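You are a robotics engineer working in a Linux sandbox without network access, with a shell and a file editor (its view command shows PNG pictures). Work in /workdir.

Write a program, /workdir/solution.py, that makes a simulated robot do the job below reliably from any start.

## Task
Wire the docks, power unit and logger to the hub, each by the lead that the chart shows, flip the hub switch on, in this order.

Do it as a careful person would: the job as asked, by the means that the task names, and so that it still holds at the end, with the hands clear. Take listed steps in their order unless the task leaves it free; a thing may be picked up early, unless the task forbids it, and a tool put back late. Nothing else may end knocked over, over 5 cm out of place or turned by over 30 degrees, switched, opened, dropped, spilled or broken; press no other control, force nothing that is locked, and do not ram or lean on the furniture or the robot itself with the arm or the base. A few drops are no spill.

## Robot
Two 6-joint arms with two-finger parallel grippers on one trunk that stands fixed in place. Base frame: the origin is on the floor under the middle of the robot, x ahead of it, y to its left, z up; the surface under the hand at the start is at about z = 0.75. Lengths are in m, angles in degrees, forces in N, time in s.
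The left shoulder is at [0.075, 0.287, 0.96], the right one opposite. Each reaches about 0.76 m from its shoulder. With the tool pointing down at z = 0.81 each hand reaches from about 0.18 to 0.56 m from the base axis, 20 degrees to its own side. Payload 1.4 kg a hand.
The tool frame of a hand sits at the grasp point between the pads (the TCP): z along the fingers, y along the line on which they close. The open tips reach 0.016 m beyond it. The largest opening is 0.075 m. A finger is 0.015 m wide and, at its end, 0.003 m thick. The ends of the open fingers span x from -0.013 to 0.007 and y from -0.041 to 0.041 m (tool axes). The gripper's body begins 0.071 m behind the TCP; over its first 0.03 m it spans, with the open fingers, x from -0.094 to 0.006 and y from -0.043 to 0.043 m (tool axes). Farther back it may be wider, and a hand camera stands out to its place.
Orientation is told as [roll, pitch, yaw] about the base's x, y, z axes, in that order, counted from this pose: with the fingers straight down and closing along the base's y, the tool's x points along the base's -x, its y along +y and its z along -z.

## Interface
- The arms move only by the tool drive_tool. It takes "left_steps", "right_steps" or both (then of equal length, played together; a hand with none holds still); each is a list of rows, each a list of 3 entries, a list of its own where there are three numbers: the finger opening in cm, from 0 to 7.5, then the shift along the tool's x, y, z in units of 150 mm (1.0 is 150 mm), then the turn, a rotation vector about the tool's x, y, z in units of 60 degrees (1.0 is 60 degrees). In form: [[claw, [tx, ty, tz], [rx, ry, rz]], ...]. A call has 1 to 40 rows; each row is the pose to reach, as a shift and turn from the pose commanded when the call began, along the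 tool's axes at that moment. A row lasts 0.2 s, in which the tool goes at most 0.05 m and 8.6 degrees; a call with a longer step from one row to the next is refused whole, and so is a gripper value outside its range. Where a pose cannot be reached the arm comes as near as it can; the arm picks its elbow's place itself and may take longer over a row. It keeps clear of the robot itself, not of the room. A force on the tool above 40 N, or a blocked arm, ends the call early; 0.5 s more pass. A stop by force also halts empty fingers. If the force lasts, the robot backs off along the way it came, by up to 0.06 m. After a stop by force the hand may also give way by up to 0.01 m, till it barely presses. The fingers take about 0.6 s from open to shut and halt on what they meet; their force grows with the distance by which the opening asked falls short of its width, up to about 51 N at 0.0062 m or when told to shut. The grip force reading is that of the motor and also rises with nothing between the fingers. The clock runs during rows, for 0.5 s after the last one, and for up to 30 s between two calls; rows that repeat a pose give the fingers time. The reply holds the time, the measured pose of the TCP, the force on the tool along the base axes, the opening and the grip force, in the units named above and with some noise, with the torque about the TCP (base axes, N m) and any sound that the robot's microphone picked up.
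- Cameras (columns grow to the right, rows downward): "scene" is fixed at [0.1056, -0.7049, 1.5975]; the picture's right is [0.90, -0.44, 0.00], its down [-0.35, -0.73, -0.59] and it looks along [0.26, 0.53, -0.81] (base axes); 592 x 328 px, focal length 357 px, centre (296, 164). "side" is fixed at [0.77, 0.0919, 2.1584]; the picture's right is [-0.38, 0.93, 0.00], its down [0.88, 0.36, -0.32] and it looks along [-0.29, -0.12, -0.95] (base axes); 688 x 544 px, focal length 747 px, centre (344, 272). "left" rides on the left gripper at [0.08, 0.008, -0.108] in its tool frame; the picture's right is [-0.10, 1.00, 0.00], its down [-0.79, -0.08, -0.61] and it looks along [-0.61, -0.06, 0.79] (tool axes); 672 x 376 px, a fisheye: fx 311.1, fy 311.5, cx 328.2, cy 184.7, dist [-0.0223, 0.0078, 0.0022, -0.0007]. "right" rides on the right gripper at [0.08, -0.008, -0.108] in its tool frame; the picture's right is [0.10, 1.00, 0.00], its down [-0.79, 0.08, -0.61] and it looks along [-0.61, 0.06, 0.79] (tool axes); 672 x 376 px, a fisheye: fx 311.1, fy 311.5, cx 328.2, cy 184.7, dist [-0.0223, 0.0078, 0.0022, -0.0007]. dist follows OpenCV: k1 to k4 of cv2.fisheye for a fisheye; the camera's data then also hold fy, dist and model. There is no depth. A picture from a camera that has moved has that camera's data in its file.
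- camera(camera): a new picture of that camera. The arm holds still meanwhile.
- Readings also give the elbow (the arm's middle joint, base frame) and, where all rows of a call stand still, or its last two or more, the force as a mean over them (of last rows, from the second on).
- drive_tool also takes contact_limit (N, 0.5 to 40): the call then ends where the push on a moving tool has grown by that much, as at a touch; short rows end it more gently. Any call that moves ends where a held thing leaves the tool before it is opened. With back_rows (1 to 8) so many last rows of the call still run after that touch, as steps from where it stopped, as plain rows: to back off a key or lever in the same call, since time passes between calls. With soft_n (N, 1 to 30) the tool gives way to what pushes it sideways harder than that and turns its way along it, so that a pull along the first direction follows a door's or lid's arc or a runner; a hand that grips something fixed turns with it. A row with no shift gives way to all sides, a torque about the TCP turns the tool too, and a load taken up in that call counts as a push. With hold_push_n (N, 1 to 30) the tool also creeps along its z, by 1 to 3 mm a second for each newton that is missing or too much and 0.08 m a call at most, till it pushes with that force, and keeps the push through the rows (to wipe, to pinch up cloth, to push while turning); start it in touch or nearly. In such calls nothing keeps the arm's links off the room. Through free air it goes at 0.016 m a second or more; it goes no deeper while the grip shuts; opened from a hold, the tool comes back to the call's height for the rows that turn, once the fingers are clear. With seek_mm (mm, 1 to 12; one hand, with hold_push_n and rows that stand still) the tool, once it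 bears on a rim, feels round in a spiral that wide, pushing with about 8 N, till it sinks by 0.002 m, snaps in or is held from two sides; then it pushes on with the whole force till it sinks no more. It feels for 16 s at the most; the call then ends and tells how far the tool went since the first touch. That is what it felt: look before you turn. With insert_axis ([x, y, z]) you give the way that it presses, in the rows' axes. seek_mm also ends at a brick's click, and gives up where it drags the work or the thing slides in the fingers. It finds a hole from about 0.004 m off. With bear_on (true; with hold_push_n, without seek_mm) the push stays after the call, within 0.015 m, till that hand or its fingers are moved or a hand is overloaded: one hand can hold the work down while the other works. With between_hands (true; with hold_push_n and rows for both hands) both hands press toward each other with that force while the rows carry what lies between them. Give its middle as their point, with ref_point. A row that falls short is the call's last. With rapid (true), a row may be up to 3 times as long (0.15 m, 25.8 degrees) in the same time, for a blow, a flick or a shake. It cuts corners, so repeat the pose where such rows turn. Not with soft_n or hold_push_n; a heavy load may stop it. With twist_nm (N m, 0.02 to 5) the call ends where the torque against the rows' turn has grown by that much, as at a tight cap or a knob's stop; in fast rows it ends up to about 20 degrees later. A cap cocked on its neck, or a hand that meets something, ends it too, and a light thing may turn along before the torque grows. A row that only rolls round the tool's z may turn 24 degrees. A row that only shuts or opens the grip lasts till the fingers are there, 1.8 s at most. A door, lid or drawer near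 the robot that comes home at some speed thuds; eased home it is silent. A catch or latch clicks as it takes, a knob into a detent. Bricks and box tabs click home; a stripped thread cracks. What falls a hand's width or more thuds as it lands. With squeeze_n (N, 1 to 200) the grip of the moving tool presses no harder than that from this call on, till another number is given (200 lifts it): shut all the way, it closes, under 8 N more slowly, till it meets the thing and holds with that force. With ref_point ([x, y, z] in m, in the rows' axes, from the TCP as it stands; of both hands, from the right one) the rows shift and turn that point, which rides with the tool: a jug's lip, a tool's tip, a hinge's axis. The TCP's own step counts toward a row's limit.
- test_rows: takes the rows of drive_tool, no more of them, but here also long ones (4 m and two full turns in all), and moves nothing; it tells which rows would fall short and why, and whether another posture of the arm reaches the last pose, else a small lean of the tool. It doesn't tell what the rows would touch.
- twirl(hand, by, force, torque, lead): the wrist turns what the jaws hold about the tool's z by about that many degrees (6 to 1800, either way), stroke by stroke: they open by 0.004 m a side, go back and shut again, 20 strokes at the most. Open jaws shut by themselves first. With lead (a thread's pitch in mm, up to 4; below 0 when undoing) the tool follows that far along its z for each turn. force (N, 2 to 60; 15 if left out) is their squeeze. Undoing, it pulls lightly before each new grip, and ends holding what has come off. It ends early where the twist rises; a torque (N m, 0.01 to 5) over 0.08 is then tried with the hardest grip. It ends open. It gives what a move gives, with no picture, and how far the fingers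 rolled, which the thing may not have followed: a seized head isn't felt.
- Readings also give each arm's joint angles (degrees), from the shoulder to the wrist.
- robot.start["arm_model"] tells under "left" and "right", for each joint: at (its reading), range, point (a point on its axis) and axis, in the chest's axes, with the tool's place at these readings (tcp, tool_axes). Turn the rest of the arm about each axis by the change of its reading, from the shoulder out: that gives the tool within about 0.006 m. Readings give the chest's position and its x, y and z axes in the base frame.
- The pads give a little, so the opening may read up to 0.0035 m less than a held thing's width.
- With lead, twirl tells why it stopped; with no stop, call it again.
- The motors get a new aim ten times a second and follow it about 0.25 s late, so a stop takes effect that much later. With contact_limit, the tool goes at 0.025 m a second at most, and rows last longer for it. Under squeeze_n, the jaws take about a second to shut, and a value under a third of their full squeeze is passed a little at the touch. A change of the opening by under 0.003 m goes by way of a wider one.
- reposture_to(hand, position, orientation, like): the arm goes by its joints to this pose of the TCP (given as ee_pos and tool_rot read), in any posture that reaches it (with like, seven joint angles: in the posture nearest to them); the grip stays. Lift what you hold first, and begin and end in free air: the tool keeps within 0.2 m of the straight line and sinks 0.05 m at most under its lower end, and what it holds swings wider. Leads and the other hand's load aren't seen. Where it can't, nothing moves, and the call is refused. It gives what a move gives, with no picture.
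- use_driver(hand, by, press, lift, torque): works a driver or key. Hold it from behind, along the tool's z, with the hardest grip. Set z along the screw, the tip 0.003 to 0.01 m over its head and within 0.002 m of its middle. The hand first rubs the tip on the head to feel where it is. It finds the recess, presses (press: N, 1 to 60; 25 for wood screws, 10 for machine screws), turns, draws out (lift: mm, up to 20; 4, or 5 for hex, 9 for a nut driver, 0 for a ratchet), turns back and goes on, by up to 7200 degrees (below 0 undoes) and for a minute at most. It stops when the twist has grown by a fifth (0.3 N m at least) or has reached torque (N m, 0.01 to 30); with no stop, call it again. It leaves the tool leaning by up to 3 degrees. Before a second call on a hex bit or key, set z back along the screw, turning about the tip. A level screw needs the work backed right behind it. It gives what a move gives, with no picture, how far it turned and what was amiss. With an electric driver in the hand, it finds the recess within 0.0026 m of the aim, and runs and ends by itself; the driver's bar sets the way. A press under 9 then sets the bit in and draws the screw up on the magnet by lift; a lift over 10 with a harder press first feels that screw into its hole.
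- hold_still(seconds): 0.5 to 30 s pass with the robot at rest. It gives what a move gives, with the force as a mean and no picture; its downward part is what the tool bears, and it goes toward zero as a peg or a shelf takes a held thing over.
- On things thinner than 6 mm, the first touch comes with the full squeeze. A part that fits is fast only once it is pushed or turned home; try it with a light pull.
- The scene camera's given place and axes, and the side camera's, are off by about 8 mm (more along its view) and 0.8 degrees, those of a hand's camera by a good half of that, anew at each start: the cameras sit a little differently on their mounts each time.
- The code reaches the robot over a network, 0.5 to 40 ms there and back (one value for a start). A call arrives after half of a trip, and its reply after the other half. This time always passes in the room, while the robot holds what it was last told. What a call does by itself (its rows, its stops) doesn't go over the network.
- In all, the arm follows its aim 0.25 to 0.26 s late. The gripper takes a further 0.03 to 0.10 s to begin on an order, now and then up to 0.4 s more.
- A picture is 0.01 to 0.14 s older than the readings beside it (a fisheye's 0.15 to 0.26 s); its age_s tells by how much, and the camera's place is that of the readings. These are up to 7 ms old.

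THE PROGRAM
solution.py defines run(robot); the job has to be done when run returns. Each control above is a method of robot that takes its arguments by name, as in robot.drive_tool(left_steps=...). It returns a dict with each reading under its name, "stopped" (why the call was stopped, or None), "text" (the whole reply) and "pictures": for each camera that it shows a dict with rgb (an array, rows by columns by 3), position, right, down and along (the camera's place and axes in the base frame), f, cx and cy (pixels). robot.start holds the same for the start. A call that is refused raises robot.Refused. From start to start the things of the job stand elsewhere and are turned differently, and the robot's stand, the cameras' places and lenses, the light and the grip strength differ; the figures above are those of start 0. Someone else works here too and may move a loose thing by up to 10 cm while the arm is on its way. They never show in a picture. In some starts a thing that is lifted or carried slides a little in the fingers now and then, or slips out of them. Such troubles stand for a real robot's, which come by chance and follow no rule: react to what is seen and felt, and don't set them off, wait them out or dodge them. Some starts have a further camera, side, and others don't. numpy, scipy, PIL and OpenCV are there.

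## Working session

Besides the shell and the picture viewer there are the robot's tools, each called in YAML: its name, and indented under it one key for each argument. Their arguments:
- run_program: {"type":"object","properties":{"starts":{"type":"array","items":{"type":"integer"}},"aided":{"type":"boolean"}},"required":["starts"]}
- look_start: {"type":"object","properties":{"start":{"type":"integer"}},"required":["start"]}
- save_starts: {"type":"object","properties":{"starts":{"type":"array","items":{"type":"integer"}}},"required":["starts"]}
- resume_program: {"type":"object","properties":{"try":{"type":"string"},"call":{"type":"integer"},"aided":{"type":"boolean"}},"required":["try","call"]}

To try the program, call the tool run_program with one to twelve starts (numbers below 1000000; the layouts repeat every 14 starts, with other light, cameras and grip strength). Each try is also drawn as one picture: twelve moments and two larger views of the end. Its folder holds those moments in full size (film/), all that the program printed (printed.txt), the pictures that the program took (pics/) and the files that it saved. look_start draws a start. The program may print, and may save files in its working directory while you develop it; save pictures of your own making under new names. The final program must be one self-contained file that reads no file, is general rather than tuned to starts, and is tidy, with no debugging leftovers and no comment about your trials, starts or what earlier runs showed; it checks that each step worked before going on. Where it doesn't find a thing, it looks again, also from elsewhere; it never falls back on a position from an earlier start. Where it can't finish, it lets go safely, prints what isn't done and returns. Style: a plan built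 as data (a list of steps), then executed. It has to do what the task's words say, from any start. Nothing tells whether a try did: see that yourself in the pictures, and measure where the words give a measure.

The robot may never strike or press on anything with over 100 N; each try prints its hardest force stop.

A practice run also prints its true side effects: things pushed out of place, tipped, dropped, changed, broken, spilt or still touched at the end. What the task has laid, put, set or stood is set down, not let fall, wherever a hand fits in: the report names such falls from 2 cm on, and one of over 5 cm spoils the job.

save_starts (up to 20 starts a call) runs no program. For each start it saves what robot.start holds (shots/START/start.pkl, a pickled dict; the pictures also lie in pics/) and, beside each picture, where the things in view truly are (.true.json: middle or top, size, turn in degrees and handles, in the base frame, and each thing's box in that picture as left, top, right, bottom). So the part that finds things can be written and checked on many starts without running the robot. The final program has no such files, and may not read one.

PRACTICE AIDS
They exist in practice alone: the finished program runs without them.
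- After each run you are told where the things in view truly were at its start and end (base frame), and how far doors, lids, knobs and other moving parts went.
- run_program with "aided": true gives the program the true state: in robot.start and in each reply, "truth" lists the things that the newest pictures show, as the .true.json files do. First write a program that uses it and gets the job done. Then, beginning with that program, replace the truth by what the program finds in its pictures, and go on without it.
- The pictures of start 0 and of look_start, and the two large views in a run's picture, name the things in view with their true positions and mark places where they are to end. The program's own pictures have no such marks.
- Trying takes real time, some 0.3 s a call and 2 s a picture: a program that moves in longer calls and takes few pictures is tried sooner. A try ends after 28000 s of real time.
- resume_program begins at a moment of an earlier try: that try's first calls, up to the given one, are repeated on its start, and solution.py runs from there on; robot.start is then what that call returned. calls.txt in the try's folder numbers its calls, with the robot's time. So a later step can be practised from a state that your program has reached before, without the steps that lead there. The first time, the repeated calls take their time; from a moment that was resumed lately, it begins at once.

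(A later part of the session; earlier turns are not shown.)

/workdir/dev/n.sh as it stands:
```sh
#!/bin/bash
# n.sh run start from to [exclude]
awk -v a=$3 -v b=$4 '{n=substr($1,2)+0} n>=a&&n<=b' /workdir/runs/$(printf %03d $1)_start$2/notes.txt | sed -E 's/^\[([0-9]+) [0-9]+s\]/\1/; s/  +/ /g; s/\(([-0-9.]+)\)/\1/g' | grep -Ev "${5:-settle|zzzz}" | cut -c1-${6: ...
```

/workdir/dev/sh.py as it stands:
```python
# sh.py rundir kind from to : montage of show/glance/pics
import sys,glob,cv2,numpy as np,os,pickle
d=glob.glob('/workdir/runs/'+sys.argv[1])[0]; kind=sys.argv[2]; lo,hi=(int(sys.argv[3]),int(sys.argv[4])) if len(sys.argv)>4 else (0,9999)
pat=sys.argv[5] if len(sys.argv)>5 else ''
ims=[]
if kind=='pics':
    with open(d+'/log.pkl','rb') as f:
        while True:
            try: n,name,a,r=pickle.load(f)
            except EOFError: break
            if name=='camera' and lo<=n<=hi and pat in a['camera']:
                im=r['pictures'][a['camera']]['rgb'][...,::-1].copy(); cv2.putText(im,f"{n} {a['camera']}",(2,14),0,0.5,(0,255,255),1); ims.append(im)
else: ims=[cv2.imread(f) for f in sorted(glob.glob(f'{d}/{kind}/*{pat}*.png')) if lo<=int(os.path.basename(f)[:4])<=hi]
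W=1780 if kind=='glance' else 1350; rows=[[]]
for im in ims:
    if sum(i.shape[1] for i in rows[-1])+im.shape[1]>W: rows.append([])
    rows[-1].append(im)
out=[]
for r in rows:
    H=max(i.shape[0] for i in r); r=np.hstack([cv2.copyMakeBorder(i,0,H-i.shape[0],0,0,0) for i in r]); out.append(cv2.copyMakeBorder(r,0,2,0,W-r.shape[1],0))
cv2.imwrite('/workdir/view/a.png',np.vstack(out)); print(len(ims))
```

View /workdir/view/a.png

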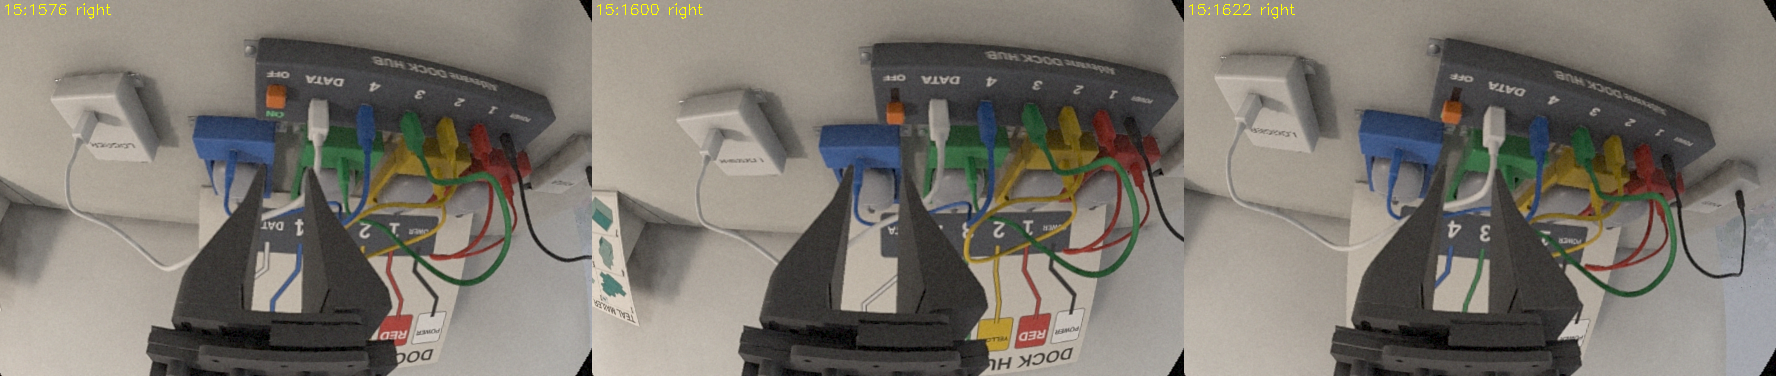

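View /workdir/runs/030_start15/film.png

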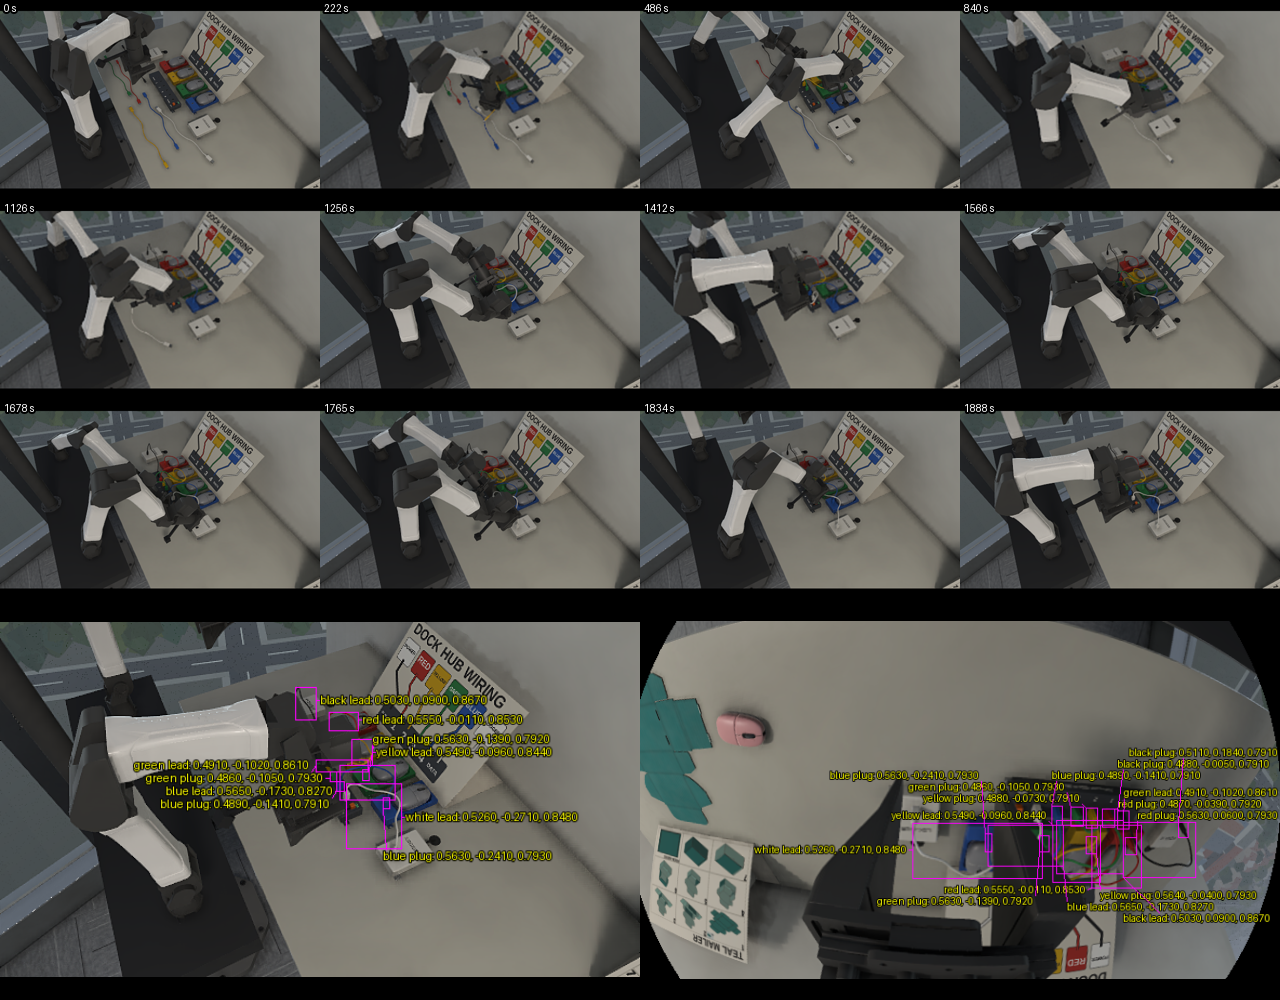

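```bash
cd /workdir/dev; ./n.sh 30 15 1019 1571 'travel|settle' 200 | head -120
```

```text
1019 ----- white USB-B logger False
1024 search white [ -67.9 -272.8 0. ] (61, 0.69) [(54, [-74.0, -314.0, 6.0]), (13, [30.0, -212.0, 6.0]), (12, [46.0, -152.0, 30.0]), (5, [46.0, -192.0, 7.0])]
1027 inspect USB-B [ -72.8 -314.2 11.5] yaw 128.5 dip 10.0 roll 72.0 [79] [[0.64, 0.68], [-0.15, 0.51]] (31, 0.62)
1027 plan right 2 13.0 start 0.4 seat 2.2 twist 0 105 13 2 ('right', (90, 0, -23.0), (123, 1, 3.0), 0.0, 1.8, 0.9) ('left', (123, 1, 3.0), (35, 0, -23.0), 0.2, 2.4, 1.1)
1030 pregrasp [ -72.3 -313.8 12.2] yaw 129.1 dip 10.4 roll 72.1 [0.6 0.6] grip slant 90.0 [ -0. 0. -23.] 27.5 roll -12.0
1036 at grasp [1.2 0.7 0.2]mm [-0. -0.3 0.2]deg
1037 gap 10.7
1039 plan right 2 12.7 start 0.3 seat 2.2 twist -4 107 12 2 ('right', (0, 0, -13.0), (123, 1, 3.0), 0.0, 1.7, 0.9) ('left', (123, 1, 3.0), (35, 0, -23.0), 0.2, 2.2, 1.1)
1045 measure right 10.7 [ 9.4 -0.2 -1.9] [ 0. 27.9 -0.3] slant 118.0 [52, 64, 47, 6] [[-0.23, 0.6], [-0.06, 0.43]] [(73, 0.67), (64, 0.67)] [-0.1 -0.2 0.2] [ 0.7 -0.3 0.5]
1045 TROUBLE the white plug has turned in the fingers
1048 plan right 2 15.0 start 4.0 seat 2.5 twist -74 118 5 2 ('right', (0, 0, -13.0), (123, 1, 3.0), 0.0, 0.8, 0.9) ('left', (123, 1, 3.0), (35, 0, -23.0), 0.2, 1.5, 1.1)
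1054 measure right 10.7 [ 1.1 0.5 -0.9] [-0.1 2.9 1.2] slant 121.0 [56, 43, 44, -11] [[-0.3, 0.51], [-0.14, 0.33]] [(60, 0.71), (79, 0.7)] [-0.1 -0.2 0.2] [ 0.4 -0.5 -0. ]
1054 handover [ inf inf inf inf inf inf inf inf inf inf inf inf inf inf 12.3 10.8 9. 9. ] 17
1066 TROUBLE the fingers are 0.0 mm apart, which does not fit the plug
1069 plan right 2 15.1 start 4.0 seat 2.5 twist -57 118 5 2 ('right', (0, 0, -13.0), (123, 1, 3.0), 0.0, 1.0, 0.9) ('left', (123, 1, 3.0), (35, 0, -23.0), 0.2, 1.4, 1.1)
1079 measure right 10.7 [-1.1 -1.1 -1.4] [ 0.5 -2.9 0. ] slant 118.0 [43, 24, 27, -14] [[-0.27, 0.45], [-0.16, 0.33]] [(43, 0.74), (77, 0.79)] [0.3 0.1 0.4] [-0. -0.1 0.1]
1079 handover [ inf inf inf inf inf inf inf inf inf inf inf inf inf inf inf 10.6 9.1 9.1] 17
1091 TROUBLE the fingers are 0.0 mm apart, which does not fit the plug
1096 plan right 2 15.4 start 4.0 seat 2.4 twist -78 113 12 3 ('right', (0, 0, -13.0), (123, 1, 3.0), 0.0, 1.6, 0.9) ('left', (123, 1, 3.0), (35, 0, -23.0), 0.2, 1.3, 1.1)
1106 measure right 10.7 [0.7 0.6 0.7] [ 0.4 2.6 -2.3] slant 120.0 [50, 36, 33, -1] [[-0.13, 0.42], [-0.09, 0.4]] [(76, 0.66), (69, 0.61)] [ 0. 0.5 -0.2] [0.5 0.3 0.4]
1106 handover [ inf inf inf inf inf inf inf inf inf inf inf inf inf inf 12.9 10.8 9.4 9.4] 17
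1118 TROUBLE the fingers are 0.0 mm apart, which does not fit the plug
1121 plan right 2 15.2 start 4.0 seat 2.3 twist -72 108 16 3 ('right', (0, 0, -13.0), (123, 1, 1.0), 0.0, 1.6, 0.5) ('left', (123, 1, 1.0), (35, 0, -23.0), 0.4, 1.2, 1.1)
1127 measure right 10.7 [0.9 0.1 0.2] [ 0.4 -2.3 -0.8] slant 118.0 [75, 60, 58, -6] [[-0.26, 0.55], [-0.13, 0.35]] [(70, 0.6), (84, 0.64)] [-0.3 -0. -0. ] [ 0.4 -0.2 -0.1]
1127 handover [ inf inf inf inf inf inf inf inf inf inf inf inf inf 13.6 11.7 9.5 9.1 9.2] 16
1139 TROUBLE the fingers are 0.0 mm apart, which does not fit the plug
1142 plan right 2 15.2 start 4.0 seat 2.2 twist -72 104 17 3 ('right', (0, 0, -13.0), (123, 1, 1.0), 0.0, 1.5, 0.5) ('left', (123, 1, 1.0), (35, 0, -23.0), 0.4, 1.5, 1.1)
1152 measure right 10.7 [-3.6 0.2 5. ] [ -1. -19.5 1.1] slant 99.0 [48, 46, 48, 19] [[-0.15, 0.58], [-0.04, 0.37]] [(112, 0.7), (132, 0.82)] [-0.3 0.1 0.3] [ 0.1 -0.4 0.7]
1152 handover [ inf inf inf inf inf inf inf inf inf inf inf inf inf 12.2 10.4 9.4 9.2 9.2] 16
1164 taken 13.8 [-0.4 0.9 -0.5]mm [ 0.3 -0.3 -0.4]deg
1169 measure left 13.6 [ 0.6 -0.1 0.7] [ 0.6 11.2 2. ] slant 134.0 [61, 48, 48, -4] [[-0.29, 0.6], [-0.1, 0.59]] [(81, 0.78), (64, 0.7)] [ 0.3 -0.9 0. ] [-0.1 0.1 0.4]
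1169 lay down [-113.6 28.2 14.1] yaw 36.1 dip 1.3 roll -0.9 -0.6
1181 search white [-125.1 41.7 0. ] (55, 0.75) [(34, [-168.0, -110.0, 110.0]), (30, [-184.0, -139.0, 107.0]), (23, [-201.0, -179.0, 102.0]), (18, [-265.0, -265.0, 6.0])]
1188 inspect USB-B [-171.6 -88.3 101.8] yaw 144.4 dip -31.6 roll 17.9 [7] [[-0.5, 0.35]] (56, 0.79)
1191 inspect USB-B [-165.3 -116. 111.8] yaw 172.7 dip -28.0 roll -37.6 [21] [[-0.14, 0.33]] (48, 0.75)
1194 search white [-160. 0. 0.] (71, 0.81) [(22, [-105.0, -14.0, 9.0]), (6, [44.0, -187.0, 6.0]), (4, [-266.0, -272.0, 36.0]), (4, [-253.0, -239.0, 104.0])]
1199 inspect USB-B [-108.6 -6.3 6.4] yaw 14.1 dip -0.6 roll 0.5 [119] [[0.39, 0.56], [0.42, 0.63]] (33, 0.77)
1199 plan left 1 12.0 start 0.9 seat 3.8 twist 0 142 2 1 ('left', (108, 1, 1.0), (35, 2, -25.0), 1.3, 2.8, 1.3)
1206 pregrasp [-108.3 -6. 6.2] yaw 13.7 dip -0.3 roll 1.3 [-0.46 0.52] grip slant 108.0 [-0. -0. 1.] 29.7 roll -1.0
1216 at grasp [-1. 1. -1.5]mm [0.3 0.1 0.1]deg
1217 gap 14.0
1219 plan left 1 11.9 start 1.0 seat 3.8 twist -2 143 1 1 ('left', (0, 0, -13.0), (35, 2, -25.0), 1.2, 2.6, 1.3)
1225 measure left 14.0 [-0.5 0.4 -2.3] [-0.9 3.2 -0. ] slant 111.0 [8, 0, -4, -16] [[-0.06, 0.42], [-0.0, 0.34]] [(72, 0.81), (60, 0.83)] [0.5 0.1 0.2] [-0. 0.6 -0.3]
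1225 handover [ inf 11.5 8.9 8.7 9.6 inf inf inf inf inf inf inf inf inf inf inf inf inf] 3
1237 taken 11.2 [0.3 0.5 0.3]mm [-0.1 0.4 -0.4]deg
1242 measure right 11.0 [-0.4 0.4 0.4] [-1. 0.1 1.3] slant 35.0 [27, 17, 12, 16] [[-0.19, 0.41], [-0.05, 0.51]] [(67, 0.84), (69, 0.85)] [0.1 0.2 0. ] [0.5 0.2 0.1]
1242 plan right 0 5.1 start 1.3 seat 3.8 twist -77 142 0 0
1246 watch -5.5 twist 141
1251 measure right 11.0 [-1.3 -0. -0.8] [ 0.5 8. -0.2] slant 43.0 [34, 30, 21, 6] [[-0.34, 0.53], [-0.01, 0.58]] [(18, 0.4), (10, 0.45)] [0. 0. 0.] [0. 0. 0.]
1255 measure right 11.0 [-0.7 -0.1 0.7] [ 0. 1.2 -0.3] slant 44.0 [44, 29, 29, 8] [[-0.27, 0.53], [-0.01, 0.58]] [(34, 0.45), (10, 0.45)] [0. 0. 0.] [0. 0. 0.]
1259 press [ 0.6 0.3 -0.8] False [-1.7, 0.4, 10.7]
1261 wiggle [ 5.2 -1.2 -0.3] False [-2.3, 0.5, 11.2]
1263 measure right 11.0 [-0. -0.1 -0. ] [-0.2 0.9 -0.6] slant 45.0 [29, 14, 14, 5] [[-0.22, 0.54], [-0.01, 0.42]] [(39, 0.5), (10, 0.45)] [0. 0. 0.] [0. 0. 0.]
1269 measure right 10.9 [-0.5 0. 0.3] [-0. 1.1 -0.1] slant 45.0 [45, 30, 31, 7] [[-0.25, 0.52], [-0.01, 0.6]] [(37, 0.43), (10, 0.48)] [0. 0. 0.] [0. 0. 0.]
1275 press [-0.7 1. -1.6] False [-1.6, 0.6, 7.8]
1277 wiggle [-0.9 -0.9 -1.4] False [-2.8, 0.8, 10.1]
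1279 measure right 10.9 [-0.2 -0. 0.5] [ 0.4 0.8 -0.3] slant 46.0 [32, 17, 17, 10] [[-0.24, 0.52], [-0.02, 0.54]] [(40, 0.51), (10, 0.53)] [-0.3 -0.1 0.7] [0. 0. 0.]
1283 watch -4.0 twist 152
1288 measure right 10.9 [ 3. -0. -0.1] [-0.2 -4.5 -1.2] slant 41.0 [33, 20, 19, 10] [[-0.19, 0.51], [-0.09, 0.55]] [(39, 0.46), (33, 0.73)] [0. 0. 0.] [-0.4 -0.3 -0.2]
1300 press [-1.8 -1.5 -2.7] False [-0.9, -0.5, 8.6]
1302 wiggle [-1.5 0.1 -2.1] False [-2.5, -0.1, 7.5]
1304 measure right 10.9 [ 0. -0. -0.2] [-0.1 0.2 -0.1] slant 41.0 [23, 10, 9, 7] [[-0.21, 0.49], [-0.04, 0.54]] [(35, 0.43), (33, 0.73)] [0. 0. 0.] [-0.4 -0.2 -0.1]
1310 measure right 10.9 [-1.9 -0.2 -0.7] [0.2 2.4 0.4] slant 43.0 [37, 26, 26, 9] [[-0.27, 0.53], [-0.08, 0.58]] [(38, 0.46), (32, 0.71)] [0. 0. 0.] [-0.3 -0.2 -0.1]
1320 press [-0.2 0.6 -1.1] False [-3.5, 0.1, 10.1]
1322 wiggle [-0.8 -0.3 -0.9] False [-2.3, 1.0, 8.2]
1324 measure right 10.9 [-0.8 0. 0.4] [0.3 2.2 0.2] slant 45.0 [28, 13, 13, 12] [[-0.23, 0.53], [-0.02, 0.52]] [(36, 0.43), (34, 0.74)] [0. 0. 0.] [-0.5 -0. -0.3]
1328 watch -2.5 twist 151
1333 measure right 10.9 [-1.3 0.2 -1.1] [-0.4 7. 0.1] slant 50.0 [38, 23, 23, 6] [[-0.29, 0.59], [-0.03, 0.51]] [(34, 0.48), (11, 0.58)] [0. 0. 0.] [0. 0. 0.]
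1337 measure right 10.9 [ 0.1 -0. 0.5] [1. 3.5 0.1] slant 54.0 [37, 22, 23, 1] [[-0.23, 0.57], [-0.03, 0.43]] [(40, 0.52), (11, 0.58)] [-0.3 -0. 0.5] [0. 0. 0.]
1349 press [ 0.6 -0.6 0.6] False [-5.1, 0.8, 11.5]
1351 wiggle [ 1.6 -0.1 0.7] False [-5.5, 0.1, 11.8]
1353 measure right 10.9 [-0.2 -0.1 0.5] [-0. -0.5 -0.3] slant 53.0 [29, 14, 14, 4] [[-0.24, 0.57], [-0.02, 0.45]] [(19, 0.44), (12, 0.67)] [0. 0. 0.] [0. 0. 0.]
1357 TROUBLE the white plug did not go into the socket logger
1360 plan right 0 14.5 start 0.5 seat 14.0 twist 162 162 5 0
1364 watch -5.5 twist 161
1369 measure right 10.9 [-0.6 0.1 0.2] [-0.7 -4.7 -0.5] slant 49.0 [38, 25, 26, 11] [[-0.25, 0.54], [-0.08, 0.52]] [(34, 0.5), (6, 0.6)] [0. 0. 0.] [0. 0. 0.]
1375 press [0.4 1. 0.3] False [-5.1, 0.6, 9.6]
1377 wiggle [ 5.7 -0.3 1.4] False [-2.0, 0.7, 7.4]
1379 measure right 10.9 [-0.5 -0.2 0.3] [ 0.2 1.8 -0.3] slant 51.0 [34, 21, 22, 7] [[-0.24, 0.58], [-0.07, 0.48]] [(33, 0.49), (7, 0.64)] [0. 0. 0.] [0. 0. 0.]
1385 measure right 10.9 [ 0.1 -0.1 0.5] [0.9 5. 0.4] slant 54.0 [44, 29, 28, 12] [[-0.25, 0.59], [-0.07, 0.48]] [(34, 0.49), (7, 0.64)] [0. 0. 0.] [0. 0. 0.]
1389 measure right 10.9 [-0. 0. 0.2] [ 0. -0.9 -0. ] slant 53.0 [38, 23, 23, 10] [[-0.23, 0.56], [-0.07, 0.46]] [(38, 0.58), (7, 0.64)] [ 0. -0.2 -0.1] [0. 0. 0.]
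1399 press [ 1.1 -0.4 -0. ] False [-2.7, 0.6, 8.1]
1401 wiggle [ 1.4 -1.7 -0.1] False [0.4, 1.0, 8.3]
1403 measure right 10.9 [-0.6 0. 0.6] [ 0.2 -0.1 0.1] slant 53.0 [30, 19, 17, 5] [[-0.23, 0.57], [-0.08, 0.43]] [(22, 0.49), (7, 0.58)] [0. 0. 0.] [0. 0. 0.]
1407 watch -3.6 twist 160
1412 measure right 10.9 [-0.1 0. -0.5] [-0.8 -4.5 -0.4] slant 48.0 [36, 22, 23, 10] [[-0.24, 0.54], [-0.08, 0.51]] [(36, 0.52), (34, 0.63)] [0. 0. 0.1] [-0.3 0.2 -0.3]
1418 press [0.6 1.5 0. ] False [-8.1, 0.6, 11.5]
1420 wiggle [2.8 1.2 0.6] False [-4.2, 0.5, 11.6]
1422 measure right 10.9 [-0.4 0. 0.1] [-0.3 1. 0.2] slant 49.0 [28, 15, 14, 6] [[-0.25, 0.57], [-0.03, 0.46]] [(34, 0.49), (34, 0.63)] [0. 0. 0.] [-0.4 -0.1 -0.3]
1428 measure right 10.9 [ 0.2 -0.1 0.4] [1.1 5.3 0.5] slant 54.0 [37, 24, 23, 12] [[-0.24, 0.57], [-0.09, 0.46]] [(37, 0.47), (35, 0.65)] [0. 0. 0.] [-0.3 -0.1 -0.4]
1432 measure right 10.9 [-0.4 0.1 -0.5] [-1.6 -3. -1.1] slant 51.0 [30, 18, 15, 9] [[-0.25, 0.52], [-0.03, 0.48]] [(34, 0.5), (36, 0.67)] [0. 0. 0.] [-0.3 -0.1 -0.3]
1440 press [0.1 0.8 0.2] False [-2.6, 0.4, 9.2]
1442 wiggle [ 0.4 0.1 -0.1] False [-8.9, 0.8, 11.9]
1444 measure right 10.9 [ 0.7 -0.1 -0.1] [1.1 1.6 1.2] slant 52.0 [29, 17, 17, 8] [[-0.23, 0.56], [-0.03, 0.43]] [(32, 0.52), (34, 0.63)] [-0.4 -0.4 1.2] [-0.3 -0. -0.3]
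1448 watch -2.5 twist 158
1453 measure right 10.9 [-0.2 -0. 1.2] [1.5 2.2 1.7] slant 53.0 [38, 23, 23, 3] [[-0.24, 0.55], [-0.0, 0.49]] [(32, 0.43), (11, 0.42)] [0. 0. 0.] [0. 0. 0.]
1465 robot: right hand out of reach, approached as far as the arm can: row 6 (row 6: the arm would meet the other arm; short by 0.004 m and 1.0 degrees)
1465 press [-0.1 -0.2 -0.5] False [-2.8, 0.6, 8.1]
1466 test: right hand would fall short: row 11, 17 (row 11: the arm would meet the other arm; short by 0.013 m and 2.0 degrees; another posture of the arm reaches the last
1466 TROUBLE the right arm cannot go there: the arm would meet the other arm
1469 plan right 0 14.6 start 0.8 seat 13.8 twist 159 159 4 0
1473 watch -5.0 twist 159
1478 measure right 10.9 [ 0.1 -0. -0. ] [-0.2 1. -1. ] slant 54.0 [37, 22, 22, 9] [[-0.25, 0.55], [-0.06, 0.49]] [(37, 0.51), (36, 0.73)] [-0.4 0.2 0.4] [ 0.2 0.3 -0.4]
1486 press [ 1.1 0.2 -0.3] False [-8.3, 0.7, 13.1]
1487 test: right hand would fall short: row 11, 12, 17, 18 (row 11: the arm would meet the other arm; short by 0.011 m and 2.0 degrees; another posture of the arm reaches 
1487 TROUBLE the right arm cannot go there: the arm would meet the other arm
1490 plan right 0 15.0 start 0.8 seat 14.3 twist 163 161 7 0
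1494 robot: right hand out of reach, approached as far as the arm can: row 4 (row 4: the arm would meet the other arm; short by 0.003 m and 1.0 degrees)
1494 watch -5.2 twist 158
1499 measure right 10.9 [ 0.4 -0. -0.3] [ 0.4 -0.9 0.3] slant 53.0 [41, 26, 26, 9] [[-0.22, 0.55], [-0.01, 0.5]] [(33, 0.49), (12, 0.5)] [0. 0. 0.] [0. 0. 0.]
1509 press [-0.2 1. -0. ] False [-2.2, 0.6, 8.3]
1511 wiggle [2.2 0.2 0.3] False [-3.4, 0.6, 9.8]
1513 measure right 10.9 [-0.1 -0.1 -0.1] [-0.2 -0.7 0.4] slant 52.0 [36, 21, 21, 2] [[-0.24, 0.58], [-0.05, 0.48]] [(19, 0.44), (14, 0.56)] [0. 0. 0.] [0. 0. 0.]
1519 measure right 10.9 [ 0.2 -0. -0.3] [-0.4 2.2 -0.4] slant 55.0 [45, 30, 30, 8] [[-0.24, 0.58], [-0.02, 0.52]] [(32, 0.49), (12, 0.5)] [0. 0. 0.] [0. 0. 0.]
1529 press [ 0.2 0.5 -0.7] False [-4.4, -1.0, 10.7]
1531 wiggle [ 1.8 0.8 -0.1] False [-5.4, 0.2, 10.2]
1533 measure right 10.9 [-0.3 0. 0.2] [ 0.2 -1.9 0.4] slant 54.0 [34, 19, 19, -2] [[-0.23, 0.55], [-0.07, 0.53]] [(12, 0.44), (12, 0.5)] [0. 0. 0.] [0. 0. 0.]
1537 watch -3.5 twist 164
1542 measure right 10.9 [-0.1 -0.2 1.1] [-0.5 -8.3 -0. ] slant 47.0 [22, 8, 8, -3] [[-0.23, 0.46], [-0.07, 0.53]] [(31, 0.52), (38, 0.76)] [-0.2 -0.2 0.2] [-0.3 -0. -0.3]
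1546 measure right 10.9 [ 0.7 0.1 -0.1] [-0.4 -3.6 0.3] slant 44.0 [35, 21, 21, 9] [[-0.23, 0.53], [-0.1, 0.56]] [(37, 0.44), (38, 0.76)] [0. 0. 0.] [-0.2 -0.2 0. ]
```

```bash
cd /workdir/dev; cat pk.py; python3 sh.py 030_start15 show 1020 1340
```

```text
import sys,glob,cv2,numpy as np,os
# pk.py run start:n start:n ... : show images by call number
ims=[]
for a in sys.argv[2:]:
    s,n=a.split(':')
    for f in sorted(glob.glob(f'/workdir/runs/{int(sys.argv[1]):03d}_start{s}/show/{int(n):04d}_*.png')):
        im=cv2.imread(f); im=np.clip(255*(im/255.)**0.75,0,255).astype(np.uint8); cv2.putText(im,a,(2,212),0,0.45,(0,255,255),1); ims.append(im)
W=1760; rows=[[]]
for im in ims:
    if sum(i.shape[1] for i in rows[-1])+im.shape[1]>W: rows.append([])
    rows[-1].append(im)
cv2.imwrite('/workdir/view/a.png',np.vstack([cv2.copyMakeBorder(np.hstack(r),0,2,0,W-sum(i.shape[1] for i in r),0) for r in rows]))
26
```

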